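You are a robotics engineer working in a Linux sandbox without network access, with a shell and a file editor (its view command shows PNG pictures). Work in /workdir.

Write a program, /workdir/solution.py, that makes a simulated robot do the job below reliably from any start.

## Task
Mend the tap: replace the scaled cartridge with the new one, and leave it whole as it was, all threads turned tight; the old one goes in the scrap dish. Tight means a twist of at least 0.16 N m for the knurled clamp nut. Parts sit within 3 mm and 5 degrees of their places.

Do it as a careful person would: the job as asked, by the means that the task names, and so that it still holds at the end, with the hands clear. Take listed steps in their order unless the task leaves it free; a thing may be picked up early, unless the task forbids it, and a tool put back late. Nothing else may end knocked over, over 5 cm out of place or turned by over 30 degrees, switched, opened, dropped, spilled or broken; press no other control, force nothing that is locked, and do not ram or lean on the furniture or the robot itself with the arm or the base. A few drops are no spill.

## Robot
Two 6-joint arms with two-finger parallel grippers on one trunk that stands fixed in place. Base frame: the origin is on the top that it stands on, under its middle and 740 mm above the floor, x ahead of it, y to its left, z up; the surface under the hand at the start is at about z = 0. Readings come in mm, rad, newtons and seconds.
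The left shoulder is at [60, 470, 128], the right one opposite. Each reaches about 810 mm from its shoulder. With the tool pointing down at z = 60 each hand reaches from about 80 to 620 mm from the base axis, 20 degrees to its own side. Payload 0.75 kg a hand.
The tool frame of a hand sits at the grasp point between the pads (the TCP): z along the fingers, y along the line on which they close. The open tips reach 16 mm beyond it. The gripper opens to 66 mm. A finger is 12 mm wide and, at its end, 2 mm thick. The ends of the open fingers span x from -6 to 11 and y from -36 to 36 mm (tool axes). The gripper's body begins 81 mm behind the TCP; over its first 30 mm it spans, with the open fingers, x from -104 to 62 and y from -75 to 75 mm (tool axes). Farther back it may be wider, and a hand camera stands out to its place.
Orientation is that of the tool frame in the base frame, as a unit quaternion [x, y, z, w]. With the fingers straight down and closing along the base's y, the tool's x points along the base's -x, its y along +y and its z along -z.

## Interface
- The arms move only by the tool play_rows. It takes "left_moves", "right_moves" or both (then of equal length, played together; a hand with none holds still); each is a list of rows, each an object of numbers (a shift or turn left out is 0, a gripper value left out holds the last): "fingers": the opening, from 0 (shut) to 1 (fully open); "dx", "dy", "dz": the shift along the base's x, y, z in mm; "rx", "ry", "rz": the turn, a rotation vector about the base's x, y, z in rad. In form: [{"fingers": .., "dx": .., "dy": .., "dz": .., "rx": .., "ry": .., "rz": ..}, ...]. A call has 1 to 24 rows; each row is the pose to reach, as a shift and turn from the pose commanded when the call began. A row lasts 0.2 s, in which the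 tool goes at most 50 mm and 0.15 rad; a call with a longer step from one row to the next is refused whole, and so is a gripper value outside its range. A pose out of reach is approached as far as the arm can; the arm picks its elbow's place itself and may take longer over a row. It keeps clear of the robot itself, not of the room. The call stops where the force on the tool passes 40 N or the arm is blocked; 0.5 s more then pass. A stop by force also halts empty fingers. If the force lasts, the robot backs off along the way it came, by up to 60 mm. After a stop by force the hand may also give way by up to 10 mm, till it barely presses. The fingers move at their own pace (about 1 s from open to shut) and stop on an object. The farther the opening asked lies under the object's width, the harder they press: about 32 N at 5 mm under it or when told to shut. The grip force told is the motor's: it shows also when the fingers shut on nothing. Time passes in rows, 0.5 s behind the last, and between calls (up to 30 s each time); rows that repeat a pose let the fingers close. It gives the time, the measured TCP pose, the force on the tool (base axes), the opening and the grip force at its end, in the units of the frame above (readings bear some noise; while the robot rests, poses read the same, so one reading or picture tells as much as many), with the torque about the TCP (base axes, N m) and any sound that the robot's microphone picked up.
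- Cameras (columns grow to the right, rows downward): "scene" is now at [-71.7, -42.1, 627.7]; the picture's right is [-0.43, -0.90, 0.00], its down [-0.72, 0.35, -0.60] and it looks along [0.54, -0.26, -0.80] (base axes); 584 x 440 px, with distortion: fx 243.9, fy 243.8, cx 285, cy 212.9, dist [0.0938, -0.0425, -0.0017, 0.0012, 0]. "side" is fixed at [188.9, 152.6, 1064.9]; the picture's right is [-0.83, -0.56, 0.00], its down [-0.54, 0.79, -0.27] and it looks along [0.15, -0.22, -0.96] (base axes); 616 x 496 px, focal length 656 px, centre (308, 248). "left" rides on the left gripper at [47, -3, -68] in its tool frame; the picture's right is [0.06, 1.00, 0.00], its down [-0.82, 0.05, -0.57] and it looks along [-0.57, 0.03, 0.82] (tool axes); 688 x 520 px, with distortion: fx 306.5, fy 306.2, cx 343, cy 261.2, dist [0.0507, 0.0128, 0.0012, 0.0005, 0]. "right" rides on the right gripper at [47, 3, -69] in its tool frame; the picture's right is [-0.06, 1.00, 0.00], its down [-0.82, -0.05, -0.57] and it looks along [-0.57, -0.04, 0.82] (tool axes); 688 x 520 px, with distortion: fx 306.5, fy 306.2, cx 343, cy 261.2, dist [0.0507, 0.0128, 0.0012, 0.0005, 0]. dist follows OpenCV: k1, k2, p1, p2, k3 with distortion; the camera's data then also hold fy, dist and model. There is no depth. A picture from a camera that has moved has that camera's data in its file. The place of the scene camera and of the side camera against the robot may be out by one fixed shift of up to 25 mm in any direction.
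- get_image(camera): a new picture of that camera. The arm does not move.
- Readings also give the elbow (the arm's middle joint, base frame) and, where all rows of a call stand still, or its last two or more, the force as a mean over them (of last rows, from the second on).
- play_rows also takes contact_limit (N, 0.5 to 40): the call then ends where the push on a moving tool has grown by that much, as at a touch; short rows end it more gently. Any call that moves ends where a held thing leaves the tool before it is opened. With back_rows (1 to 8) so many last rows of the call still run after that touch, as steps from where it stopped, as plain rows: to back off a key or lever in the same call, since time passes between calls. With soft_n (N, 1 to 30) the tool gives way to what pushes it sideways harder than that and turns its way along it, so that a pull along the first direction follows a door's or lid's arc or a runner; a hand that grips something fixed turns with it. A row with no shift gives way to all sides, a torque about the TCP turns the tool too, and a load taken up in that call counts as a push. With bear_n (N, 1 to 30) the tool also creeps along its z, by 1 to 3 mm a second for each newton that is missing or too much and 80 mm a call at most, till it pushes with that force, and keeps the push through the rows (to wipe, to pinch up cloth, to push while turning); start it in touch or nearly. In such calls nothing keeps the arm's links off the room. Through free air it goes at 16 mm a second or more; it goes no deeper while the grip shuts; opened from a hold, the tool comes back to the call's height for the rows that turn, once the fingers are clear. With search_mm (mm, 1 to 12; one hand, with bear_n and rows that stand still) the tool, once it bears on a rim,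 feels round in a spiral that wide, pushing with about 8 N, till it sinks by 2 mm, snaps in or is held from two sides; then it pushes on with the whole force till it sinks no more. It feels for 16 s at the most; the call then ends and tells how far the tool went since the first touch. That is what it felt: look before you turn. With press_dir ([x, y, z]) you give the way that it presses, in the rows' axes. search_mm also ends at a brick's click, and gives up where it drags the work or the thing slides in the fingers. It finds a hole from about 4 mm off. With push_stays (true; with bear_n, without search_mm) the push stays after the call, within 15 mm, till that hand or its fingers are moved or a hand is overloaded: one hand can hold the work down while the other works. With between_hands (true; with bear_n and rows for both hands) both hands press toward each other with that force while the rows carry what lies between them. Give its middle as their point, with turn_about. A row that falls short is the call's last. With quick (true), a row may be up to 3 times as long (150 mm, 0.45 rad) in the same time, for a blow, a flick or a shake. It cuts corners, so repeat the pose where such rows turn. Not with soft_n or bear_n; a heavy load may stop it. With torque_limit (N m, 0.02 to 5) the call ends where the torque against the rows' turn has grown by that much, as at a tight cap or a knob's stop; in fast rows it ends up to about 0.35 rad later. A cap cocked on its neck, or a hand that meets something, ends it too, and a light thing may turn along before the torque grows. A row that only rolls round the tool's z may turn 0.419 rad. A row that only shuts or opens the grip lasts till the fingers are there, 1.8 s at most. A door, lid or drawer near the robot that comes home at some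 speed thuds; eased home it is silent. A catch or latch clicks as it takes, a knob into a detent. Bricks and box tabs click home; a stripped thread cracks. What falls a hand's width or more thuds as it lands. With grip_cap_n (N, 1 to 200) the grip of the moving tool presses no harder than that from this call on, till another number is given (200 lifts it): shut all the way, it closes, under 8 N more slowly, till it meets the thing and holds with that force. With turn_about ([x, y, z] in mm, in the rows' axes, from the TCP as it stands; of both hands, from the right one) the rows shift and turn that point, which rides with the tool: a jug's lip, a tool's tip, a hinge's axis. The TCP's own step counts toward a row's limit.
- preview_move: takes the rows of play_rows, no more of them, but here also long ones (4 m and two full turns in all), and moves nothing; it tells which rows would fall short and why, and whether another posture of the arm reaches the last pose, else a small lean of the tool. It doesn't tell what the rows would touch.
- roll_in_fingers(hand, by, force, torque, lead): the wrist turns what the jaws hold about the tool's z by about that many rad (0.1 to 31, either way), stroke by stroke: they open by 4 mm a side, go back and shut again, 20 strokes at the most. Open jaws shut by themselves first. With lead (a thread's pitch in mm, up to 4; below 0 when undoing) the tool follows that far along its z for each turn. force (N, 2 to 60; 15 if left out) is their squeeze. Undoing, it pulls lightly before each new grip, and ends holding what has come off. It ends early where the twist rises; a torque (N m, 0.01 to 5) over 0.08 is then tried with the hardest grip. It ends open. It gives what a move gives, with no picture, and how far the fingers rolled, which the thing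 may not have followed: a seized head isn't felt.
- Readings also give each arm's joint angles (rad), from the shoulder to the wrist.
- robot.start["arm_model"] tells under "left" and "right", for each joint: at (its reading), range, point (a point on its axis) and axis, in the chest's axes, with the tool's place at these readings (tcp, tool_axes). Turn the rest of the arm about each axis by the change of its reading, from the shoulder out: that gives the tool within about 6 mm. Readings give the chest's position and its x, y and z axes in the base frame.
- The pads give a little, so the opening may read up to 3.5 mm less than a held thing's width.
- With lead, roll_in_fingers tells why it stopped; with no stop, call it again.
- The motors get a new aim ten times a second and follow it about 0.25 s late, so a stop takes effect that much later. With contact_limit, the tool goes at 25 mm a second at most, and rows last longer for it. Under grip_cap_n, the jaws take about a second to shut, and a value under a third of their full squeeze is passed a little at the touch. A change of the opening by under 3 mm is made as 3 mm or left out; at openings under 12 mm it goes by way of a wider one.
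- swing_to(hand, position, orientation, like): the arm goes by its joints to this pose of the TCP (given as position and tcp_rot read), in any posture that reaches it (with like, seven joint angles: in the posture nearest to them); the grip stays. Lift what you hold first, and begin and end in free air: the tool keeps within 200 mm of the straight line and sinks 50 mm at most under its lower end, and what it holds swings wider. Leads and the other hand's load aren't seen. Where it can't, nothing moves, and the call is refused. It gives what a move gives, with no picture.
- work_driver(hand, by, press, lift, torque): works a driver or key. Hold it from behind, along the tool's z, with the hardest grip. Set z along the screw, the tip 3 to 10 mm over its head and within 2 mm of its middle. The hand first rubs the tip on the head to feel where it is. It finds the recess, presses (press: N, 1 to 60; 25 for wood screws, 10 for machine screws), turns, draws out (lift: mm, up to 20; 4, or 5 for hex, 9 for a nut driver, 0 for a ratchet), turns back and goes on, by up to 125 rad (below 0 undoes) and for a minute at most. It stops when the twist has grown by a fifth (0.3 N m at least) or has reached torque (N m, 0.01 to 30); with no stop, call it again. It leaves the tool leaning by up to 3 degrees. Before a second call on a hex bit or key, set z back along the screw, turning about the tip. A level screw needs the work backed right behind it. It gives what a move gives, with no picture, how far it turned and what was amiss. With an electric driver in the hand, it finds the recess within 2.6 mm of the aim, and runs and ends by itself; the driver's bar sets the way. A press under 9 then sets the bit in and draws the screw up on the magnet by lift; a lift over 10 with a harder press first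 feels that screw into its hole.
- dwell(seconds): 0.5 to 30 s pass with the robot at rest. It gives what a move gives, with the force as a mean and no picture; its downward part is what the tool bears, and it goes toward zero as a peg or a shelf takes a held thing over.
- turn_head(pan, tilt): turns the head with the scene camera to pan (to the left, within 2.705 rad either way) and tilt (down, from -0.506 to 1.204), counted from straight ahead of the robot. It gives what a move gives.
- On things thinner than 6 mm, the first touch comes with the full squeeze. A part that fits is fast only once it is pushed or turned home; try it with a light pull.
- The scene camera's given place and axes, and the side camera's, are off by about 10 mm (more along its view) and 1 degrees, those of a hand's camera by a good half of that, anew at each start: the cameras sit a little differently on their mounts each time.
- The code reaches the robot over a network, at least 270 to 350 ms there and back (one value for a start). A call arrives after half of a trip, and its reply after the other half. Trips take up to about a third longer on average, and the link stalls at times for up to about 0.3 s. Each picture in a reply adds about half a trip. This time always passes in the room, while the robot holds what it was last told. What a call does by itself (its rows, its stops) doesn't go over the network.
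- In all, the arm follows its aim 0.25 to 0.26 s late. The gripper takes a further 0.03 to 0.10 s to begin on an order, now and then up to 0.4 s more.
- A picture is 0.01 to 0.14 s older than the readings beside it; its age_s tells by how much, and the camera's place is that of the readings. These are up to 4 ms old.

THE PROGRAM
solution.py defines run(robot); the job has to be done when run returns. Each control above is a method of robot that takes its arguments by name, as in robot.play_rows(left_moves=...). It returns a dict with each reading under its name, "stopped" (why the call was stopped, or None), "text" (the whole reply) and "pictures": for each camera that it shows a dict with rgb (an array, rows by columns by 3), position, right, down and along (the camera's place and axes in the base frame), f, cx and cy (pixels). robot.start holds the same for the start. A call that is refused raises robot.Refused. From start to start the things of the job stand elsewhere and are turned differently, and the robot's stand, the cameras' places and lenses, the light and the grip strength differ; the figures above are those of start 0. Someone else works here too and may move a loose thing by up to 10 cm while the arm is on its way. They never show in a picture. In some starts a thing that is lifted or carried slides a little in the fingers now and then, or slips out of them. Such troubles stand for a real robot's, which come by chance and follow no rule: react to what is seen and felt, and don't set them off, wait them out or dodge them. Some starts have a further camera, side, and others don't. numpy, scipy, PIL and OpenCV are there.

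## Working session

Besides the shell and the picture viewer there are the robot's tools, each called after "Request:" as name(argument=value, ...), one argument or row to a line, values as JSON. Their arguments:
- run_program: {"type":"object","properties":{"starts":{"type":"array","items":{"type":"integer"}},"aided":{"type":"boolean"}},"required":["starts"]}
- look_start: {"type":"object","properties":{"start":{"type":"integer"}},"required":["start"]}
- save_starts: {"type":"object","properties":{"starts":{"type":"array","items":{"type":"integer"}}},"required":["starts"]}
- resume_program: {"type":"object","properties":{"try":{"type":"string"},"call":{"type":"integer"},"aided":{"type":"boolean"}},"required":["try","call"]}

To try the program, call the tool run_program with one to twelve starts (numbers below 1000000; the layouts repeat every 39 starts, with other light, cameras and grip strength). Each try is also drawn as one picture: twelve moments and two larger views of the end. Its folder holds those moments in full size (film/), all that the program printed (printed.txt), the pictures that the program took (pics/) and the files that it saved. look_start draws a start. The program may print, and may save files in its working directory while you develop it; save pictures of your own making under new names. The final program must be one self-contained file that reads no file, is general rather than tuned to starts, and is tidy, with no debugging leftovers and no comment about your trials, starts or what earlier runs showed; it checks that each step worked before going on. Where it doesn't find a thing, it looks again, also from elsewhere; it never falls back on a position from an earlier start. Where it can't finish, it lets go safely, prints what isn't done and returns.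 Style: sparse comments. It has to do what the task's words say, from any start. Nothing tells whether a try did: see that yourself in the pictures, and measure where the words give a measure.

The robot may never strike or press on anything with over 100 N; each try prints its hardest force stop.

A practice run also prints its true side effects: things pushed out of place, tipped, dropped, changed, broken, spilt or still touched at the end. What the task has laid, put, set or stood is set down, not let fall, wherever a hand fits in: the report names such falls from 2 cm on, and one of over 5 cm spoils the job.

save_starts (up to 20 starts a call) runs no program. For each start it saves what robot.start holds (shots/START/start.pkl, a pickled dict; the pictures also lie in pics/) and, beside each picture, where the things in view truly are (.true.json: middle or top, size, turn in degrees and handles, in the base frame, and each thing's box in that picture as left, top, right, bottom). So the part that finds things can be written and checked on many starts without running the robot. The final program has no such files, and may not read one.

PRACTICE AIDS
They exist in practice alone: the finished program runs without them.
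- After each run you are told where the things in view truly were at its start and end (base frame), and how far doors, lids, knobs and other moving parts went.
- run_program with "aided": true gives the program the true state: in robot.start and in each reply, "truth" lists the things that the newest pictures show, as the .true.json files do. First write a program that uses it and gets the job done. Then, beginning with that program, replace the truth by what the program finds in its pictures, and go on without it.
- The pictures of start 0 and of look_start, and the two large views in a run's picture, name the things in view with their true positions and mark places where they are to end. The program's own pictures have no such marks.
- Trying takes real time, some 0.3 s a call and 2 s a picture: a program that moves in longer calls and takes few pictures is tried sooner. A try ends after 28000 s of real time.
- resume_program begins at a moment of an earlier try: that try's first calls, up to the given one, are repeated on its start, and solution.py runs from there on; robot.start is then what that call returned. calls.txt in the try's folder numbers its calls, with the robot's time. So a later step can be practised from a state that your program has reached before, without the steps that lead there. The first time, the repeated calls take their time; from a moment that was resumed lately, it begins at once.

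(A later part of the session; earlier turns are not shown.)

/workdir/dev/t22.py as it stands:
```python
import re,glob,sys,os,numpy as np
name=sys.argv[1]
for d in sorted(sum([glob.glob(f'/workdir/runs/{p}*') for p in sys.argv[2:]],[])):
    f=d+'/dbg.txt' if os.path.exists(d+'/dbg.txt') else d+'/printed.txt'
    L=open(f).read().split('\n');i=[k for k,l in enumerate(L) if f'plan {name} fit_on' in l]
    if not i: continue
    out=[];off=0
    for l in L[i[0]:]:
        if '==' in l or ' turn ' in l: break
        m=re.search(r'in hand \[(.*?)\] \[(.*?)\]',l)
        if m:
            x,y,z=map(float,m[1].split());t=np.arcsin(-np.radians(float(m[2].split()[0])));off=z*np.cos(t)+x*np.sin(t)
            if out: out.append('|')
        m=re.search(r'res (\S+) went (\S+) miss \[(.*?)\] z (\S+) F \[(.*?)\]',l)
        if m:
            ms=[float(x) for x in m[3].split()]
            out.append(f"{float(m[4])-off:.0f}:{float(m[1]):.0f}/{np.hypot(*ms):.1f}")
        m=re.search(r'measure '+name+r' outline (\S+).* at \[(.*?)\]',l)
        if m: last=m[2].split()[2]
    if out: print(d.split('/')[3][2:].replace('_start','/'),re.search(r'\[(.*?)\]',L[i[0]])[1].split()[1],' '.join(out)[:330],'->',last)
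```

```bash
cd /workdir && cat src/c_parts.py src/d_plan.py dev/wrap.py dev/build.sh dev/s.sh
```

```text
def circle(radius, z, count):
    return radius * turn(2, np.linspace(0, 2 * np.pi, count, endpoint=False))[..., 0] + z * UP


def box(half, bottom, top):
    return grid((-half[0], half[0]), (-half[1], half[1]), (bottom, top)).reshape(-1, 3)


class Part:
    """A round part, with its frame in the middle of its underside.

    solid: radius, bottom and top of its stacked cylinders; limb: the same, after a distance along x.
    edges: radius and height of circles that show; faces: the same, with the colour seen from above.
    seat: height of the underside on the tap; tip: how far above that the fingertips hold it.
    entry: height of the underside at which it meets its first close fit.
    ledge: radius and height at which fingertips can push it down; push: with what force.
    snaps: it is heard going home; least: the score of its outline from which it counts as seen.
    """

    def __init__(self, name, solid, edges=(), faces=(), seat=0, tip=0, entry=0, ledge=None, push=0, snaps=False,
                 limb=(), least=0.4):
        self.name, self.edges, self.faces, self.seat, self.tip, self.entry = name, edges, faces, seat, tip, entry
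        self.ledge, self.push, self.snaps, self.least = ledge, push, snaps, least
        self.solid, self.limb = np.array(solid, float), np.array(limb, float).reshape(-1, 4)
        self.blocks = np.vstack([np.insert(self.solid, 0, 0, 1), self.limb])
        self.radius, self.height = self.solid[:, 0].max(), self.solid[:, 2].max()
        self.posts = np.array([(x, 0, radius, top) for x, radius, _, top in self.blocks])
        # The pose is counted from the tap while the part is on it.
        self.on_tap, self.pose, self.lost = False, None, False

    def put_on_tap(self):
        self.on_tap, self.pose = True, flat(0, 0, 0, self.seat)

    def laid(self, places, yaws):
        """Poses on its side, with the middle of its thickest piece over the places and its top toward the yaws."""
        axes = turn(2, yaws) @ turn(1, np.pi / 2)
        return frame(places + self.radius * UP - axes[..., 2] * self.solid[0, 2] / 2, axes)

    def reversed(self, pose):
        return pose @ frame(self.height * UP, turn(0, np.pi))

    def shapes(self, pose, margin=0.0):
        return [apply(pose, np.vstack([circle(radius + margin, z, 16) for z in (bottom, top)]) + (x, 0, 0))
                for x, radius, bottom, top in self.blocks]

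    def hides(self, points, eye, margin=-0.15):
        ray = eye - points
        hidden = np.zeros(len(points), bool)
        for x, radius, bottom, top in self.blocks:
            start = points[:, :2] - (x, 0)
            nearest = -(start * ray[:, :2]).sum(1) / ((ray[:, :2]**2).sum(1) + 1e-9)
            ends = np.sort((np.array([[bottom + 0.2], [top - 0.2]]) - points[:, 2]) / (ray[:, 2] + 1e-9), 0)
            t = np.clip(nearest, np.maximum(ends[0], 0), ends[1])
            hidden |= (ends[1] > 0) & (norm(start + t[:, None] * ray[:, :2]) < radius + margin)
        return hidden

    def outline(self, pose, eye):
        """Points and directions of the edges that show from eye."""
        eye = (eye - pose[:3, 3]) @ pose[:3, :3]
        points = [circle(radius, z, int(12 + 2 * radius)) for radius, z in self.edges]
        along = [unit(np.cross(UP, ring)) for ring in points]
        for radius, bottom, top in self.solid:
            if norm(eye[:2]) > 1.05 * radius and top - bottom > 5:
                z = np.linspace(bottom + 1.5, top - 1.5, int((top - bottom) / 4))
                for side in (-1, 1):
                    out = turn(2, heading(eye) + side * np.arccos(radius / norm(eye[:2])))[:, 0]
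                    points.append(radius * out + z[:, None] * UP)
                    along.append(np.tile(UP, (len(z), 1)))
        points, along = np.vstack(points), np.vstack(along)
        shown = ~self.hides(points, eye)
        return apply(pose, points[shown]), along[shown] @ pose[:3, :3].T

    def match(self, picture, pose, moves, pivot, others=()):
        """Scores the outline after each move (a shift and a turn about the pivot)."""
        eye = picture.camera[:3, 3]
        points, along = self.outline(pose, eye)
        shown = in_sight(points, picture, others)
        if shown.sum() < 8:
            return np.zeros(len(moves))
        points, along = points[shown], along[shown]
        normal = picture.normals(points, unit(np.cross(along, points - eye)), along, picture.camera)[1]
        uv = picture.project(points + moves[:, None, :3] + np.cross(moves[:, None, 3:], points - pivot))
        apart = np.sort(np.abs(((uv - uv[len(uv) // 2]) * normal).sum(-1)).max(1))
        across = normal * np.clip(0.6 * apart[min(len(apart) - 1, 4)], 1.0, 4.0)
        contrast = norm(sample(picture.root, uv + across) - sample(picture.root, uv - across))
        shown = picture.shows(uv)
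        return (shown * contrast / (contrast + 1.0)).sum(1) / np.maximum(shown.sum(1), 0.5 * len(points) + 1)

    def fit(self, picture, pose, ways, pivot=None, first=9, others=(), leads=3):
        """Searches along the ways (each the largest move), finer and finer. Returns the pose and its score."""
        ways, pivot = np.array(ways, float), pose[:3, 3] if pivot is None else pivot
        steps = grid(*[np.linspace(-1, 1, first)] * len(ways)).reshape(-1, len(ways))
        scores = self.match(picture, pose, steps @ ways, pivot, others) - 1e-4 * norm(steps)
        finer, found = ways * 2.4 / (first - 1), []
        for i in {*np.argsort(-scores)[:leads], *[len(steps) // 2] * (leads > 1)}:
            move = steps[i] @ ways
            moved = frame(pivot + move[:3], from_rotvec(move[3:])) @ frame(-pivot) @ pose
            done = np.abs(finer * (1, 1, 1, 30, 30, 30)).max() < 0.08
            found.append((moved, scores[i]) if done else self.fit(picture, moved, finer, pivot + move[:3], 5, others, 1))
        return max(found, key=lambda result: result[1])

    def colour_match(self, picture, poses, rings=None):
        """For each pose, how well the faces' colours agree, and how much of them is in view."""
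        agree, shown = [], []
        for radius, z, colour in rings or self.faces:
            on_side = circle(2, z - 8, 12) - (radius, 0, 0)
            uv = picture.project(apply(poses, on_side if lying(poses).any() else circle(radius, z * upright(poses).all(), 12)))
            shown.append(picture.shows(uv))
            agree.append(sample(picture.likeness(colour), uv) * shown[-1])
        return np.mean(agree, (0, -1)) / np.maximum(np.mean(shown, (0, -1)), 0.4), np.mean(shown, (0, -1))

    def search(self, pictures, places):
        """Scores places for the part standing there, with the board round it."""
        poses, total, views = frame(places), 0.0, 0.0
        for picture in pictures:
            agree, shown = self.colour_match(picture, poses)
            round_it = self.colour_match(picture, poses, [(self.radius + 5, self.solid[0, 2], "green")])[0]
            total, views = total + shown * agree * np.minimum(0.3 + round_it, 0.8 + 0.2 * round_it), views + shown
        return total / np.maximum(views, 0.6 + 0.1 * len(pictures))


def lever_turn(picture, pose):
    """By how much the lever is turned from the pose, told by the red and the blue dot on it; else zero."""
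    span = np.arange(-16, 16.1, 0.25)
    points = grid(span, span, [24.3])[:, :, 0]
    rgb = sample(picture.rgb, picture.project(apply(pose, points)))
    dots = []
    for channel in (0, 2):
        tint = (rgb[..., channel] - np.delete(rgb, channel, -1).max(-1)) / (rgb.mean(-1) + 25)
        peaks = cv2.GaussianBlur(tint, (0, 0), 5) - cv2.GaussianBlur(tint, (0, 0), 16)
        peaks[norm(points[..., :2]) > 12] = 0
        near = norm(points - points.reshape(-1, 3)[peaks.argmax()]) < 5.5
        low, high = np.percentile(tint[near], (25, 90))
        if high - low < 0.1:
            return 0.0
        dots.append(points[near & (tint > (low + high) / 2)].mean(0))
    return wrap(heading(dots[0] - dots[1]) + np.pi / 2) if 11 < norm(dots[0] - dots[1]) < 15.5 else 0.0


def make_cartridge(name, body, boss):
    return Part(name, [(15, 0, 36), (10, 36, 51), (5, 51, 74)], [(15, 0), (15, 36), (10, 36), (10, 51), (5, 51), (5, 74)],
                [(12.5, 36, body), (12.5, 26, body), (7.5, 51, boss), (2, 73, "brass")],
                seat=98, tip=24, entry=116, ledge=(12, 36), push=25, least=0.33)


def make_parts():
    return [
        Part("tap", [(26, PLATE_TOP, 98), (19, 98, 116)], limb=[(x, 16, 76, 96) for x in range(36, 109, 12)]),
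        Part("lever", [(24, 0, 20.5), (20, 20.5, 24.3)], [(24, 0), (24, 20.5), (20, 24.3)], [(15, 24.3, "not green")],
             seat=160, tip=4, entry=172, ledge=(8, 24.3), push=30, snaps=True,
             limb=[(x, 13, 14 + x / 6, 25 + x / 6) for x in range(26, 87, 10)]),
        Part("shroud", [(26, 0, 60.8), (25.6, 60.8, 61.4)], [(24, 0), (26, 0), (25.6, 61.4), (8.2, 61.4)],
             [(13, 61.4, "not green"), (22, 61.4, "not green")],
             seat=98, tip=30, entry=145, ledge=(15, 61.4), push=30, snaps=True, least=0.33),
        Part("limiter ring", [(14.9, 0, 8)], [(14.9, 0), (14.9, 8), (5.7, 8)], [(8, 8, "red"), (12.5, 8, "red")],
             seat=149, tip=3, entry=172, ledge=(9, 8), push=10),
        Part("clamp nut", [(22.8, 0, 41.2)], [(19, 0), (22.8, 0), (22.8, 41.2), (11, 41.2)],
             [(14, 41, "brass"), (20, 41, "brass")], seat=104, tip=16, entry=116),
        Part("thrust collar", [(14.9, 0, 8)], [(14.9, 0), (14.9, 8), (10.9, 8)], [(13, 8, "white")],
             seat=134, tip=3.5, entry=149, ledge=(12, 8), push=10),
        make_cartridge("old cartridge", "tan", "tan"), make_cartridge("new cartridge", "blue", "white"),
        Part("scrap dish", [(70, 0, 12)], faces=[(25, 4, "red"), (45, 6, "red")])]


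# Things stand in the way as posts: x, y, radius, top.
PLATE_POSTS = [(x, y, 42, 23) for x in (-25, 20, 65) for y in (-30, 30)]
POLE = [(0, 0, 60, 700)]
DISH_FLOOR = 12.0


def placed(pose, posts):
    posts = np.array(posts, float).reshape(-1, 4)
    return np.c_[apply(pose, posts[:, :3] * (1, 1, 0))[:, :2], posts[:, 2], posts[:, 3] + pose[2, 3]]


def hand_points(opening):
    """Points on the fingers, the camera and the gripper's body, in the tool frame."""
    fingers = [(x, side * (opening / 2 + out), TIP - back)
               for back in (0, 15, 30, 50, 70) for x in (-1 - 0.36 * back, 9 + 0.35 * back)
               for out in (0.1 * back, 3 + 0.5 * back) for side in (-1, 1)]
    camera = [(x, y, -58) for x in (35, 66) for y in (-24, 0, 24)]
    body = [(x, y, -81) for x in np.linspace(-104, 62, 5) for y in np.linspace(-75, 75, 5)]
    return np.array(fingers + camera + body, float)


def load_points(part, in_hand):
    """Points on a held part, in the tool frame."""
    handle = [(x + radius, y, bottom) for x, radius, bottom, _ in part.limb[::2] for y in (-radius, radius)]
    return apply(in_hand, np.vstack([circle(part.radius, 0, 8), [(0, 0, 0), part.height * UP], np.reshape(handle, (-1, 3))]))


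def clearance(arm, q, points, posts, board):
    """Least distance of hand and forearm from the posts and from what stands round the board."""
    elbow, wrist, tool = arm.links(q)
    limb = [wrist + (tool[..., :3, 3] - wrist) * t for t in (0.2, 0.45)] + [wrist + (elbow - wrist) * t for t in np.linspace(0, 1, 8)]
    p = np.concatenate([apply(tool, points), np.stack(limb, -2)], -2).astype(np.float32)
    thick = np.r_[np.zeros(len(points)), np.full(len(limb), 42.0)]
    least = np.full(p.shape[:-1], np.inf)
    for x, y, radius, top in posts:
        least = np.minimum(least, np.maximum(np.hypot(p[..., 0] - x, p[..., 1] - y) - radius, p[..., 2] - top))
    local = apply(np.linalg.inv(board), p)
    behind = 0.87 * (BOARD_HALF[0] + 15 + 0.55 * local[..., 2] - local[..., 0])
    beside = np.maximum(BOARD_HALF[1] + 25 - np.abs(local[..., 1]), local[..., 2] - 120)
    beside = np.where(thick > 0, np.inf, beside)
    return (np.minimum(least, np.minimum(behind, beside)) - thick).min(-1)


def grasp_pose(part, pose, yaw, tilt):
    """The tool's pose that holds a part, for any arrays of yaws and tilts."""
    axes = downward(yaw + lying(pose) * wrap(2 * (heading(pose[:3, 2]) - yaw)) / 2, tilt)
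    tips = pose[:3, 3] + pose[:3, 2] * (part.tip + 5 * np.abs(np.sin(tilt))[..., None]) - 6 * lying(pose) * UP
    return frame(tips - axes @ PAD, axes)


def within_reach(arm, pose):
    """The pose, drawn toward the shoulder as far as needed."""
    wrist = pose[:3, 3] - arm.hand * pose[:3, 2] - arm.shoulder
    most = np.sqrt(max((arm.upper + arm.fore - 9)**2 - wrist[2]**2, 1e4))
    return shifted(pose, -unit(wrist * (1, 1, 0)) * max(0.0, norm(wrist[:2]) - most))


def route(arm, goal, points, posts, board):
    """Joint rows to a pose: the lowest way that keeps clear, or else the clearest."""
    ends = np.array([arm.q, arm.joints(goal)])
    wanted = min(18.0, 0.75 * clearance(arm, ends, points, posts, board).min() - 0.5)
    top, best = max(arm.pose[2, 3], goal[2, 3]), (-np.inf, -np.inf, None)
    for height, lift_start, lift_end in [(top, 0, 0), (top, 1, 1)] + [
            (top + more, *lifts) for more in (25, 60, 110, 170, 240) for lifts in ((0, 1), (1, 0), (1, 1))]:
        stops = [ends[0]]
        for pose, q, lifted, order in ((arm.pose, ends[0], lift_start, 1), (goal, ends[1], lift_end, -1)):
            if lifted and height > pose[2, 3] + 3:
                for rise in np.linspace(0, height - pose[2, 3], 4)[1:][::order]:
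                    stops.append(arm.joints(within_reach(arm, shifted(pose, rise * UP)), q[5]))
        rows = arm.sweep(*stops, ends[1])
        dense = np.concatenate([np.linspace(a, b, 4)[1:] for a, b in zip([ends[0]] + rows, rows)])
        if arm.spare(dense).min() < min(0.05, arm.spare(ends).min() - 0.01):
            continue
        room = clearance(arm, dense, points, posts, board).min()
        if room >= wanted:
            return rows
        best = max(best, (room - 0.2 * len(rows), room, rows), key=lambda found: found[0])
    if best[1] < min(wanted - 3.0, 3.0):
        raise Mishap("no clear way for the " + arm.side + " hand")
    return best[2]


import pickle as _pk, time as _tm, traceback as _tb, os as _os, io as _io
class _Rec:
    def __init__(s, robot):
        s._r = robot; s.start = robot.start; s.Refused = robot.Refused; s.log = []; s.t = robot.start.get('t', 0); s.npic = 0; s.truth = {}; s.now = {}; s.n0 = 0; s.job = None; s.pics = []
        s._tr(robot.start)
    def _tr(s, r):
        if r.get('truth'): s.now = {t['name']: t for t in r['truth'] if 'centre' in t}
    def __getattr__(s, name):
        def f(**k):
            r = getattr(s._r, name)(**k); s._tr(r); s.t = r.get('t', s.t)
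            d = dict(r)
            if r.get('pictures'):
                s.npic += 1
                d['pictures'] = {c: {a: (cv2.imencode('.png', b)[1] if a == 'rgb' else b) for a, b in p.items()} for c, p in r['pictures'].items()}
                d['state'] = _dumps(s.job)
            s.log.append((name, k, d))
            return r
        return f
def _dumps(o):
    class P(_pk.Pickler):
        def persistent_id(s, x):
            if isinstance(x, _Rec): return 'REC'
            if isinstance(x, Picture): return 'NONE'
            if isinstance(x, type) and globals().get(x.__name__) is x and x.__name__ in ('Job', 'Arm', 'Survey', 'Part'): return x.__name__
    b = _io.BytesIO(); P(b).dump(o); return b.getvalue()
def _loads(b):
    class U(_pk.Unpickler):
        def persistent_load(s, x): return None if x == 'NONE' else globals().get(x)
    return U(_io.BytesIO(b)).load()
_print = print
def print(*a):
    _print(*a); _print(*a, file=DBG, flush=True)
def dbg(*a):
    _print(f'{REC.n0 + len(REC.log):4d} p{REC.npic:<3d}', *[np.round(x, 2) if isinstance(x, (float, np.floating)) else x for x in a], file=DBG, flush=True)
TN = {'tap': 'mixer tap body', 'lever': 'tap lever', 'shroud': 'chrome shroud', 'limiter ring': 'heat limiter ring', 'clamp nut': 'knurled clamp nut', 'old cartridge': 'scaled cartridge'}
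def tru(*parts):
    for p in parts:
        t = REC.now.get(TN.get(p.name, p.name))
        if t:
            c = np.array(t['centre'][:2]); a = np.radians(t['yaw'])
            c = c + {'tap': 32.5, 'lever': 36}.get(p.name, 0) * np.array([np.cos(a), np.sin(a)])
            dbg('      T', p.name, c.round(1), 'z', t['foot_top_z'], 'yaw', t['yaw'], 'tilt', t['tilt'])
_steps = Job.steps
def _wrapped(job):
    REC.job = job
    def mk(i, name, step):
        def f():
            dbg('==', i, name, 't', round(REC.t), 'real', round(_tm.time() - T0))
            open(f'ck{i:02d}_{REC.n0 + len(REC.log)}.pkl', 'wb').write(_dumps((job, REC.n0 + len(REC.log), i, REC.truth)))
            return step()
        return f
    return [(name, mk(i, name, step)) for i, (name, step) in enumerate(_steps(job))][FIRST:LAST]
Job.steps = _wrapped
_run = run
FIRST, LAST = 0, None
def run(robot):
    np.set_printoptions(precision=2, suppress=True, linewidth=200)
    global REC, T0, FIRST, DBG
    DBG = open('dbg.txt', 'w')
    REC = _Rec(robot); T0 = _tm.time()
    if robot.start.get('t', 0) > 0 and RESUME:
        got = _loads(open(RESUME, 'rb').read())
        job, REC.n0, FIRST, REC.truth = (_loads(got[1]), got[2], got[3], {}) if got[0] == 'state' else got
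        fresh = {p.name: p for p in make_parts()}
        for p in job.parts:
            for k, v in fresh[p.name].__dict__.items():
                if k not in ('on_tap', 'pose') and not (k == 'lost' and hasattr(p, k)): setattr(p, k, v)
        for a in job.arms: a.heard = getattr(a, 'heard', ''); a.in_step = getattr(a, 'in_step', True)
        def init(s, robot):
            s.around = None; s.__dict__.update(job.__dict__)
        Job.__init__ = init
    try: _run(REC)
    except Exception: print(_tb.format_exc())
    print('real', round(_tm.time() - T0), 'cpu', round(_tm.process_time()), 'calls', len(REC.log), 'pics', REC.npic, 't', round(REC.t))
    blob = _pk.dumps((robot.start, REC.log))
    for i in range(0, len(blob), 20_000_000): open(f'log.pkl.{i // 20_000_000:02d}', 'wb').write(blob[i:i + 20_000_000])
#!/bin/bash
# build.sh [checkpoint] [experiment.py]  -> dev build of solution.py
cd /workdir
cat src/*.py dev/wrap.py > solution.py
echo "RESUME = '${1:+/workdir/$1}'" >> solution.py
[ -n "$2" ] && cat $2 >> solution.py
python3 -m py_compile solution.py && wc -l solution.py
#!/bin/bash
for d in "$@"; do for f in /workdir/runs/$d*/dbg.txt; do echo "### $f"; grep -e "Trying" -e STOP -e Stopped -e "Not done" -e Traceback -e Error -e "^real" -e resync -e " search" $f | cut -c1-110 | uniq -c | head -${N:-14}; done; done
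```

```bash
cd /workdir && python3 dev/t22.py "thrust collar" 02 03 2>&1 | cut -c1-260 | tail -40; grep -n "== 8" runs/030_start150/dbg.txt
```

```text
2/2 0. 153:-1/1.1 151:-2/0.7 150:-0/0.4 147:-0/0.2 144:-1/0.8 138:-2/1.1 136:-2/1.1 133:-1/0.9 132:-0/1.0 132:10/1.0 -> 134.
3/42 0. 150:-2/0.9 147:-0/0.6 147:-1/0.2 137:-2/0.8 134:-1/0.7 134:0/0.5 134:4/0.5 133:9/0.6 -> 134.
3/67 8. 150:-2/0.0 147:-2/0.2 147:-1/0.3 146:2/0.4 137:-3/0.3 137:-4/0.3 135:1/0.6 133:-2/0.5 133:1/0.7 133:13/0.8 -> 134.
5/44 4. 147:-3/0.5 147:-1/0.4 146:-1/0.6 145:2/0.7 141:8/1.0 141:7/1.0 141:14/0.9 140:16/1.3 140:17/1.3 139:22/1.0 138:23/0.9 138:19/0.9 137:21/0.8 127:22/1.6 -> 134.
5/78 21. 152:-1/0.2 149:-5/0.6 147:-2/0.6 145:0/0.7 143:-0/0.8 143:1/0.7 143:4/0.8 143:6/1.1 143:8/1.2 142:11/1.3 141:13/2.0 137:17/3.1 135:13/3.0 129:15/4.6 -> 134.
7/103 4. 150:-4/0.5 148:-3/0.9 146:-4/0.6 146:-2/0.6 142:0/0.5 135:-1/0.5 133:1/0.1 132:3/0.1 132:7/0.0 -> 134.
7/111 16. 152:-3/0.4 148:-1/0.3 147:0/0.8 146:-1/0.6 146:-0/1.4 145:7/1.5 142:9/2.6 141:8/2.5 140:11/1.2 131:12/1.6 -> 134.
7/112 12. 151:-1/0.4 149:-5/0.3 146:-1/0.0 146:-2/0.2 142:3/0.7 142:1/0.7 142:8/0.7 142:5/0.8 142:9/1.1 137:14/1.7 137:16/1.8 136:15/1.4 128:14/1.5 -> 134.
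7/47 16. 152:-3/0.3 152:-1/1.4 147:2/3.2 147:4/3.4 144:7/2.5 144:6/1.5 140:12/0.4 140:14/0.5 139:23/0.7 139:20/0.7 139:25/0.3 138:27/0.4 149:-2/0.6 148:0/0.8 148:8/0.7 142:2/2.4 139:2/2.1 138:9/2.3 138:15/2.1 -> 134.
7/62 0. 152:-2/1.1 149:-2/1.1 146:-3/1.2 144:-2/0.2 144:-2/0.2 139:-2/0.5 132:5/0.2 -> 134.
9/111 16. 150:-1/0.7 146:-1/0.9 140:-3/1.0 135:-2/0.9 133:-2/1.0 133:2/0.6 133:5/0.6 133:6/0.5 -> 134.
0/122 4. 153:-2/1.0 147:-3/0.3 143:-2/0.7 140:-3/0.4 135:-3/0.5 133:-2/1.0 133:0/0.9 132:3/0.8 132:2/0.9 132:12/1.0 -> 134.
0/127 0. 152:0/0.6 149:2/0.5 145:1/0.9 141:2/0.9 137:2/1.1 134:3/1.1 132:8/1.2 -> 134.
0/137 4. 153:-2/0.4 148:-1/1.1 147:0/0.9 146:1/0.9 141:-3/0.8 140:1/0.7 137:1/0.7 134:2/1.1 133:9/1.1 -> 134.
0/145 8. 150:-2/0.9 147:-2/0.8 146:0/0.7 144:-3/0.4 144:-2/0.2 144:2/0.6 139:2/0.5 134:1/0.5 133:8/0.7 -> 134.
0/150 16. 152:-1/0.8 148:-1/1.4 148:1/1.3 145:2/0.8 144:-1/0.9 143:7/0.9 143:9/1.0 143:9/1.6 143:14/1.5 142:15/1.7 141:16/1.7 136:16/1.8 134:16/1.5 130:17/1.4 -> 130.22
0/151 12. 151:-0/0.8 150:-0/0.7 146:-0/0.4 145:-3/0.2 142:-1/0.3 140:-1/0.2 138:2/0.4 133:2/0.7 133:5/0.7 133:8/0.6 -> 134.
333: 253 p58  == 8 fit the thrust collar t 487 real 789
387: 290 p64  == 8 fit the thrust collar t 552 real 905
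```

```bash
cd /workdir && awk '/== 8/{f=1} f' runs/030_start150/dbg.txt | grep -v -e " look " -e settle | cut -c1-210 | head -90
```

```text
 253 p58  == 8 fit the thrust collar t 487 real 789
 253 p58   plan thrust collar fit_on left [-45.97  16.  ] [353.88 -42.35 134.  ]
 256 p59     measure thrust collar outline 0.81 colour 1.0 [-0.05  0.12  0.  ] tilt [0. 0.] spin 0.0 at [358.54 161.15   8.  ]
 259 p60     measure thrust collar outline 0.76 colour 1.0 [ 0.31 -0.14  0.  ] tilt [0. 0.] spin 0.0 at [358.85 161.01   8.  ]
 260 p60     grip 28.4 22.9
 262 p61     measure thrust collar outline 0.61 colour 1.0 [-0.   -0.07 -0.18] tilt [ 0.09 -0.01] spin 0.0 at [357.75 161.83  85.85]
 262 p61     measure thrust collar outline 0.61 colour 1.0 [0.   0.23 0.17] tilt [ 0.92 -0.87] spin 0.0 at [357.75 162.06  86.01]
 262 p61     measure thrust collar outline 0.61 colour 1.0 [-0.18  0.19  0.16] tilt [ 0.45 -0.38] spin 0.0 at [357.57 162.02  86.01]
 262 p61     in hand [ 4.74 -0.05 21.4 ] [-15.73   0.15] width 28.4
 264 p62     measure thrust collar outline 0.6 colour 0.95 [-0.02 -0.1  -0.18] tilt [ 0.66 -0.63] spin 0.0 at [352.91 -43.18 178.09]
 264 p62     measure thrust collar outline 0.6 colour 0.95 [ 0.62 -0.57 -0.75] tilt [-0.34  0.38] spin 0.0 at [353.53 -43.76 177.33]
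 264 p62     measure thrust collar outline 0.6 colour 0.95 [ 0.53 -0.53 -0.62] tilt [-0.27  0.31] spin 0.0 at [353.44 -43.71 177.46]
 264 p62     in hand [ 4.74 -0.14 21.59] [-15.73   0.15] width 28.4
 266 p63     measure thrust collar outline 0.59 colour 0.94 [-0.18  0.35  0.37] tilt [-0.32  0.14] spin 0.0 at [353.72 -42.11 162.62]
 266 p63     measure thrust collar outline 0.59 colour 0.95 [ 0.52 -0.65 -0.73] tilt [-1.17  1.01] spin 0.0 at [354.25 -42.77 161.89]
 266 p63     measure thrust collar outline 0.59 colour 0.94 [ 0.06 -0.06 -0.06] tilt [-0.56  0.39] spin 0.0 at [353.78 -42.17 162.57]
 266 p63     in hand [ 5.   -0.03 21.13] [-15.73   0.15] width 28.4
 273 p63        drive lag 2.84 res -0.8 went 1.16 miss [-0.17  0.82] z 173.82 F [ 10.3 -19.6   5.9] 28.4 
 274 p63        drive lag 2.92 res -0.89 went 3.92 miss [1.22 0.76] z 169.9 F [ 11.7 -21.4   6.2] 28.4 
 275 p63        drive lag 6.71 res 0.51 went 0.21 miss [1.18 0.6 ] z 169.69 F [ 11.6 -20.    7.4] 28.4 
 276 p63        drive lag 10.26 res 1.76 went 3.45 miss [ 0.57 -0.57] z 166.24 F [  7.8 -14.    7.2] 28.4 
 277 p63        drive lag 13.65 res -1.28 went 0.1 miss [ 0.58 -0.68] z 166.13 F [ 3.1 -4.2  1.8] 28.4 
 278 p63        drive lag 19.41 res 6.82 went 1.25 miss [ 0.64 -0.58] z 164.89 F [  7.6 -13.7  12.4] 28.4 
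 279 p63        drive lag 26.35 res 8.98 went 0.06 miss [ 0.74 -0.67] z 164.83 F [  8.3 -13.5  14.7] 28.4 
 280 p63        drive lag 33.07 res 8.85 went 0.28 miss [ 1.25 -1.  ] z 164.55 F [ 1.9 -0.9 11.7] 28.4 
 281 p63        drive lag 39.89 res 14.44 went 0.18 miss [ 1.06 -1.11] z 164.37 F [ 3.8 -6.3 18.7] 28.4 
 282 p63        drive lag 43.07 res 15.48 went 0.31 miss [ 1.1  -1.26] z 164.05 F [ 5.8 -8.7 20.4] 28.6 
 283 p63        drive lag 45.0 res 15.89 went 1.57 miss [ 0.79 -1.5 ] z 162.48 F [ 4.9 -6.3 20.3] 28.6 
 284 p63        drive lag 44.0 res 15.91 went 4.5 miss [ 1.14 -1.45] z 157.98 F [ 4.6 -6.6 20.3] 28.6 
 285 p63        drive lag 44.94 res 16.31 went 2.56 miss [ 1.03 -1.11] z 155.42 F [ 2.  -1.6 19.6] 28.6 
 286 p63        drive lag 44.47 res 16.58 went 3.97 miss [ 0.9  -1.02] z 151.45 F [ 7.3 -9.6 21.7] 28.2 
 290 p64     measure thrust collar outline 0.52 colour 0.32 [-3.01  3.51 -3.78] tilt [0. 0.] spin 0.0 at [349.87 -37.65 130.22]
Trying again: the thrust collar isn't where it should be
 290 p64  == 8 fit the thrust collar t 552 real 905
 291 p65     measure thrust collar outline 0.52 colour 0.32 [ -3.89   4.31 -11.27] tilt [0. 0.] spin 0.0 at [350.05 -37.77 129.73]
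 294 p66     measure thrust collar outline 0.7 colour 0.9 [  4.24   4.19 -10.29] tilt [0. 0.] spin 0.0 at [358.16 -38.03 130.71]
 294 p66   plan thrust collar fit_on right [55.38  0.  ] [354.04 -42.15 134.  ]
 296 p67     measure thrust collar outline 0.67 colour 0.81 [-0.18  0.51  0.  ] tilt [0. 0.] spin 0.0 at [358.05 -38.5  130.71]
 298 p68     measure thrust collar outline 0.51 colour 0.6 [0.08 0.55 0.  ] tilt [0. 0.] spin 0.0 at [357.93 -37.99 130.71]
 300 p68     grip 26.4 22.6
 301 p68        drive lag 4.12 res -2.14 went -0.12 miss [-0.34  0.02] z 151.32 F [-0.8 -2.  -0.3] 26.6 
 302 p68        drive lag 0.62 res -3.15 went 10.5 miss [-0.74 -0.51] z 161.81 F [4.  5.3 2.6] 26.4 
 303 p68        drive lag 1.28 res 0.2 went 7.34 miss [0.61 1.2 ] z 169.15 F [ -8.6 -11.8  -5.5] 26.4 
 304 p68        drive lag 0.0 res 0.39 went 11.61 miss [0.11 0.18] z 180.76 F [ -9.9 -16.7  -7. ] 26.4 
 306 p69     measure thrust collar outline 0.37 colour 0.8 [-2.4  -3.13  0.3 ] tilt [-0.24 -0.26] spin 0.0 at [354.42 -41.53 180.54]
 306 p69     measure thrust collar outline 0.39 colour 0.91 [-2.31 -3.5   4.74] tilt [-2.97 -4.26] spin 0.0 at [354.51 -41.9  184.99]
 306 p69     measure thrust collar outline 0.47 colour 0.85 [-2.65 -3.85 12.09] tilt [ -7.76 -11.27] spin 0.0 at [354.17 -42.25 192.33]
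 306 p69     in hand [8.39 0.   8.64] [13.55 -0.03] width 26.4
Trying again: the thrust collar has slid in the fingers
 309 p70     measure thrust collar outline 0.58 colour 0.97 [-0.04 -0.    0.07] tilt [-0.09 -0.17] spin 0.0 at [ 477.62 -171.54   90.26]
 309 p70     measure thrust collar outline 0.58 colour 0.96 [-0.04  0.1  -0.05] tilt [ 0.3  -0.98] spin 0.0 at [ 477.58 -171.43   90.2 ]
 309 p70     measure thrust collar outline 0.58 colour 0.96 [-0.05  0.1  -0.05] tilt [ 0.28 -0.96] spin 0.0 at [ 477.57 -171.44   90.2 ]
 309 p70     in hand [8.39 0.04 8.57] [13.55 -0.03] width 26.4
 315 p70     STOP stopped in row 2 (right hand): the force on the tool passed its limit at 45 N (the readings are from after the stop); the commanded pose is now the measured one 26.4 [ 473.28 -163.44   25.2 ]
Trying again: the right arm stopped: stopped in row 2 (right hand): the force on the tool passed its limit at 45 N (the readings are from after the stop); the commanded pose is now the measured one
 316 p70     resync [ -4.83  25.33  11.02  12.11 -27.87  15.66]
 319 p71     measure thrust collar outline 0.58 colour 0.99 [ 0.02 -0.04  0.07] tilt [1.2  0.91] spin 0.0 at [ 472.66 -174.32   77.1 ]
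 319 p71     measure thrust collar outline 0.58 colour 0.96 [0.04 0.11 0.44] tilt [ 1.69 -0.09] spin 0.0 at [ 472.7  -174.21   77.53]
 319 p71     measure thrust collar outline 0.58 colour 0.97 [-0.06  0.13  0.17] tilt [ 1.76 -0.22] spin 0.0 at [ 472.6  -174.19   77.26]
 319 p71     in hand [8.45 0.04 8.51] [13.55 -0.03] width 26.3
 327 p71     STOP stopped in row 3 (right hand): the force on the tool passed its limit at 40 N (the readings are from after the stop); the commanded pose is now the measured one 26.4 [ 473.33 -163.26   24.82]
Trying again: the right arm stopped: stopped in row 3 (right hand): the force on the tool passed its limit at 40 N (the readings are from after the stop); the commanded pose is now the measured one
 328 p71     resync [ -7.73  31.65  11.43  11.86 -13.48  15.13]
 331 p72     measure thrust collar outline 0.59 colour 1.0 [ 0.01  0.04 -0.6 ] tilt [0.99 0.75] spin 0.0 at [ 473.48 -175.72   76.77]
 331 p72     measure thrust collar outline 0.59 colour 1.0 [0.01 0.02 0.11] tilt [1.23 0.26] spin 0.0 at [ 473.49 -175.7    76.89]
 331 p72     measure thrust collar outline 0.59 colour 1.0 [-0.01  0.02  0.04] tilt [1.17 0.4 ] spin 0.0 at [ 473.48 -175.7    76.82]
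 331 p72     in hand [8.28 0.   9.09] [13.55 -0.03] width 26.3
 339 p72     STOP stopped in row 2 (right hand): the force on the tool passed its limit at 43 N (the readings are from after the stop); the commanded pose is now the measured one 26.4 [ 473.66 -163.11   25.15]
Trying again: the right arm stopped: stopped in row 2 (right hand): the force on the tool passed its limit at 43 N (the readings are from after the stop); the commanded pose is now the measured one
 340 p72     resync [ -5.54  32.31  19.45  20.63 -13.94  14.31]
 343 p73     measure thrust collar outline 0.59 colour 1.0 [-0.01 -0.07  0.65] tilt [0.87 1.03] spin 0.0 at [ 473.43 -175.75   77.93]
 343 p73     measure thrust collar outline 0.59 colour 1.0 [-0.02  0.01 -0.08] tilt [0.95 0.87] spin 0.0 at [ 473.41 -175.74   77.85]
 343 p73     measure thrust collar outline 0.58 colour 1.0 [-0.01  0.01 -0.09] tilt [1.03 0.71] spin 0.0 at [ 473.42 -175.75   77.84]
 343 p73     in hand [8.49 0.06 8.48] [13.55 -0.03] width 26.3
 350 p73     STOP stopped in row 2 (right hand): the force on the tool passed its limit at 47 N (the readings are from after the stop); the commanded pose is now the measured one 26.3 [ 472.54 -162.91   24.98]
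Trying again: the right arm stopped: stopped in row 2 (right hand): the force on the tool passed its limit at 47 N (the readings are from after the stop); the commanded pose is now the measured one
 351 p73     resync [ -9.96  26.65  11.62   9.79 -24.78  19.17]
 354 p74     measure thrust collar outline 0.59 colour 1.0 [ 0.03 -0.06 -0.28] tilt [1.19 0.72] spin 0.0 at [ 472.77 -175.17   76.41]
 354 p74     measure thrust collar outline 0.59 colour 1.0 [0.   0.03 0.06] tilt [1.51 0.07] spin 0.0 at [ 472.78 -175.13   76.47]
 354 p74     measure thrust collar outline 0.59 colour 1.0 [-0.04  0.08  0.02] tilt [ 1.61 -0.13] spin 0.0 at [ 472.74 -175.09   76.43]
 354 p74     in hand [8.49 0.05 8.76] [13.55 -0.03] width 26.2
 361 p74     STOP stopped in row 3 (right hand): the force on the tool passed its limit at 45 N (the readings are from after the stop); the commanded pose is now the measured one 26.3 [ 472.71 -163.3    25.1 ]
Trying again: the right arm stopped: stopped in row 3 (right hand): the force on the tool passed its limit at 45 N (the readings are from after the stop); the commanded pose is now the measured one
 362 p74     resync [ -6.51  26.58   8.31  13.1  -17.88  10.36]
 365 p75     measure thrust collar outline 0.59 colour 1.0 [ 0.03 -0.03 -0.33] tilt [1.16 0.93] spin 0.0 at [ 472.36 -174.58   76.37]
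 365 p75     measure thrust collar outline 0.59 colour 1.0 [-0.17  0.06 -0.17] tilt [ 1.73 -0.23] spin 0.0 at [ 472.18 -174.52   76.2 ]
 365 p75     measure thrust collar outline 0.59 colour 1.0 [-0.03  0.06 -0.09] tilt [1.46 0.33] spin 0.0 at [ 472.32 -174.52   76.29]
 365 p75     in hand [8.45 0.03 9.09] [13.55 -0.03] width 26.2
 373 p75     STOP stopped in row 2 (right hand): the force on the tool passed its limit at 47 N (the readings are from after the stop); the commanded pose is now the measured one 26.3 [ 473.72 -163.47   25.09]
Trying again: the right arm stopped: stopped in row 2 (right hand): the force on the tool passed its limit at 47 N (the readings are from after the stop); the commanded pose is now the measured one
```

```bash
cd /workdir && cat dev/v.py | head -40; cat dev/lib.py; cd dev && python3 v.py 030_start150 2 2 190,150,500,420 63 64 65 66
```

```text
from lib import *
# v.py run cols scale crop|- pictures...
G=Log(sys.argv[1]);cols=int(sys.argv[2]);sc=float(sys.argv[3]);ims=[]
for k in sys.argv[5:]:
    raw=k[-1]=='r';k=int(k.strip('r'))
    j,p=G.get(k)
    if raw: im=cv2.resize(p.shot['rgb'][...,::-1],None,fx=max(sc,1),fy=max(sc,1),interpolation=cv2.INTER_CUBIC)
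    else:
        j.survey.update(p,blockers=j.standing);im=overlay(j,p,max(sc,1))
    if sys.argv[4]!='-':
        a,b,c,d=(np.array(sys.argv[4].split(','),float)*max(sc,1)).astype(int);im=im[b:d,a:c].copy()
    cv2.putText(im,str(k),(3,22),0,.8,(0,255,255),2);ims.append(im)
tile(ims,cols,scale=min(sc,1))
import sys,glob,pickle,json,time
_src=''.join(open(f).read() for f in sorted(glob.glob('/workdir/src/*.py')))
exec(compile(_src,'/workdir/dev/all.py','exec')); open('/workdir/dev/all.py','w').write(_src)
np.set_printoptions(precision=2,suppress=True,linewidth=200)
class Fake:
    def __init__(s,start): s.start=start
def draw(pic,uvs,name=None,scale=1):
    im=np.clip(pic.rgb,0,255).astype(np.uint8)[...,::-1].copy()
    im[pic.free<.5,0]=110
    im=cv2.resize(im,None,fx=scale,fy=scale,interpolation=cv2.INTER_CUBIC)
    for uv,c in uvs:
        for u in np.clip(uv.reshape(-1,2),-9,5000): cv2.circle(im,tuple((((u+.5)*scale-.5)*8).astype(int).tolist()),6,c,-1,cv2.LINE_AA,3)
    if name: cv2.imwrite(name,im)
    return im
def tile(ims,cols,name='/workdir/dev/m.png',scale=1):
    H=max(i.shape[0] for i in ims);W=max(i.shape[1] for i in ims)
    ims=[cv2.copyMakeBorder(i,0,H-i.shape[0],0,W-i.shape[1],0) for i in ims]
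    while len(ims)%cols: ims.append(ims[0]*0)
    cv2.imwrite(name,cv2.resize(np.vstack([np.hstack(ims[i:i+cols]) for i in range(0,len(ims),cols)]),None,fx=scale,fy=scale,interpolation=cv2.INTER_AREA))
def shots_truth(n):
    T={}
    for f in glob.glob(f'/workdir/shots/{n}/pics/*.true.json'):
        d=json.load(open(f)); d=d if isinstance(d,list) else d.get('things',d.get('truth'))
        for t in d:
            if 'centre' in t: T[t['name']]=t
    return T
def tru(*a): pass
def dbg(*a):
    if VERBOSE: print(*[np.round(x,2) if isinstance(x,(float,np.floating)) else x for x in a])
VERBOSE=False
def truejob(n):
    st=pickle.load(open(f'/workdir/shots/{n}/start.pkl','rb'));T=shots_truth(n)
    j=Job(Fake(st));S=j.survey
    yaw=np.radians(T['chrome shroud']['yaw']+180);S.x[S.PLATE]=*(np.array(T['chrome shroud']['centre'][:2])+20*np.array([np.cos(yaw),np.sin(yaw)])),yaw
    b=T.get('green work board',dict(centre=[335,-40],yaw=-92));S.x[S.BOARD]=*b['centre'][:2],np.radians(b['yaw']+90)
    j.dish.pose=flat(*T['scrap dish']['centre'][:2],yaw,8);j.new.pose=flat(*T['new cartridge']['centre'][:2],yaw,8);j.facing_known=True
    return j
import io
def loads(b):
    class U(pickle.Unpickler):
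        def persistent_load(s,x): return None if x in('NONE','REC') else globals().get(x)
    j=U(io.BytesIO(b)).load()
    job=j[0] if isinstance(j,tuple) else j
    for a in job.arms: a.heard=getattr(a,'heard','')
    fresh={p.name:p for p in make_parts()}
    for p in job.parts:
        for k,v in fresh[p.name].__dict__.items():
            if k not in('on_tap','pose'): setattr(p,k,v)
    return j
class Log:
    def __init__(s,run):
        s.start,s.L=pickle.loads(b''.join(open(f,'rb').read() for f in sorted(glob.glob(glob.glob(f'/workdir/runs/{run}*')[0]+'/log.pkl*'))))
        s.idx=[None]+[i for i,l in enumerate(s.L) if l[0]=='get_image']; s.n=len(s.idx)-1
    def get(s,k,job=None):
        name,a,r=s.L[s.idx[k]];j=loads(r['state']);cam=a['camera'];sh=dict(r['pictures'][cam]);sh['rgb']=cv2.imdecode(sh['rgb'],1)
        arm={a.side:a for a in j.arms}.get(cam);p=Picture(sh,arm);p.truth={t['name']:t for t in r.get('truth',[]) if 'centre' in t}
        j.survey.place(p)
        return j,p
def overlay(j,p,scale=1,parts=True):
    S=j.survey;cams=S.place(p);U=[]
    m,_=S.marks(p,('board','plate'),3,j.standing)
    for t in('board','plate'):
        U.append((p.project(S.outline(p,t,cams[t])[0],cams[t]),(0,0,255)));U.append((m[t][1],(0,255,255)))
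    if parts:
        for part,pose in j.standing():
            if not part.edges: continue
            pts=part.outline(pose,p.camera[:3,3])[0];pts=pts[in_sight(pts,p,j.standing(part))]
            if len(pts): U.append((p.project(pts),(255,0,255)))
    return draw(p,U,scale=scale)
def plot(series,W=480,H=380,title='',lines=False):
    im=np.full((H,W,3),255,np.uint8);A=np.vstack([np.c_[x,y] for x,y in series]);lo,hi=A.min(0),A.max(0);hi=hi+1e-9
    px=lambda p:tuple((np.array([35,H-20])+(p-lo)/(hi-lo)*(W-45,-(H-35))).astype(int).tolist())
    for d in(0,1):
        st=10**np.floor(np.log10((hi-lo)[d]/2.5));st*=5 if (hi-lo)[d]/st>12 else 1
        for v in np.arange(np.ceil(lo[d]/st)*st,hi[d],st):
            a,b=lo.copy(),hi.copy();a[d]=b[d]=v;cv2.line(im,px(a),px(b),(215,215,215) if abs(v)>1e-9 else (90,90,90));p=px(a)
            cv2.putText(im,'%g'%round(v,6),(p[0]-8,H-5) if d==0 else (0,p[1]),0,.38,(0,0,0))
    for (x,y),c in zip(series,[(0,0,255),(255,0,0),(0,160,0),(200,0,200),(0,160,200),(0,0,0)]*5):
        P=[px(p) for p in np.c_[x,y]]
        for p in P: cv2.circle(im,p,1,c,-1)
        if lines: cv2.polylines(im,[np.array(P)],False,c,1,cv2.LINE_AA)
    cv2.putText(im,title,(40,12),0,.45,(0,0,0));return im
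```

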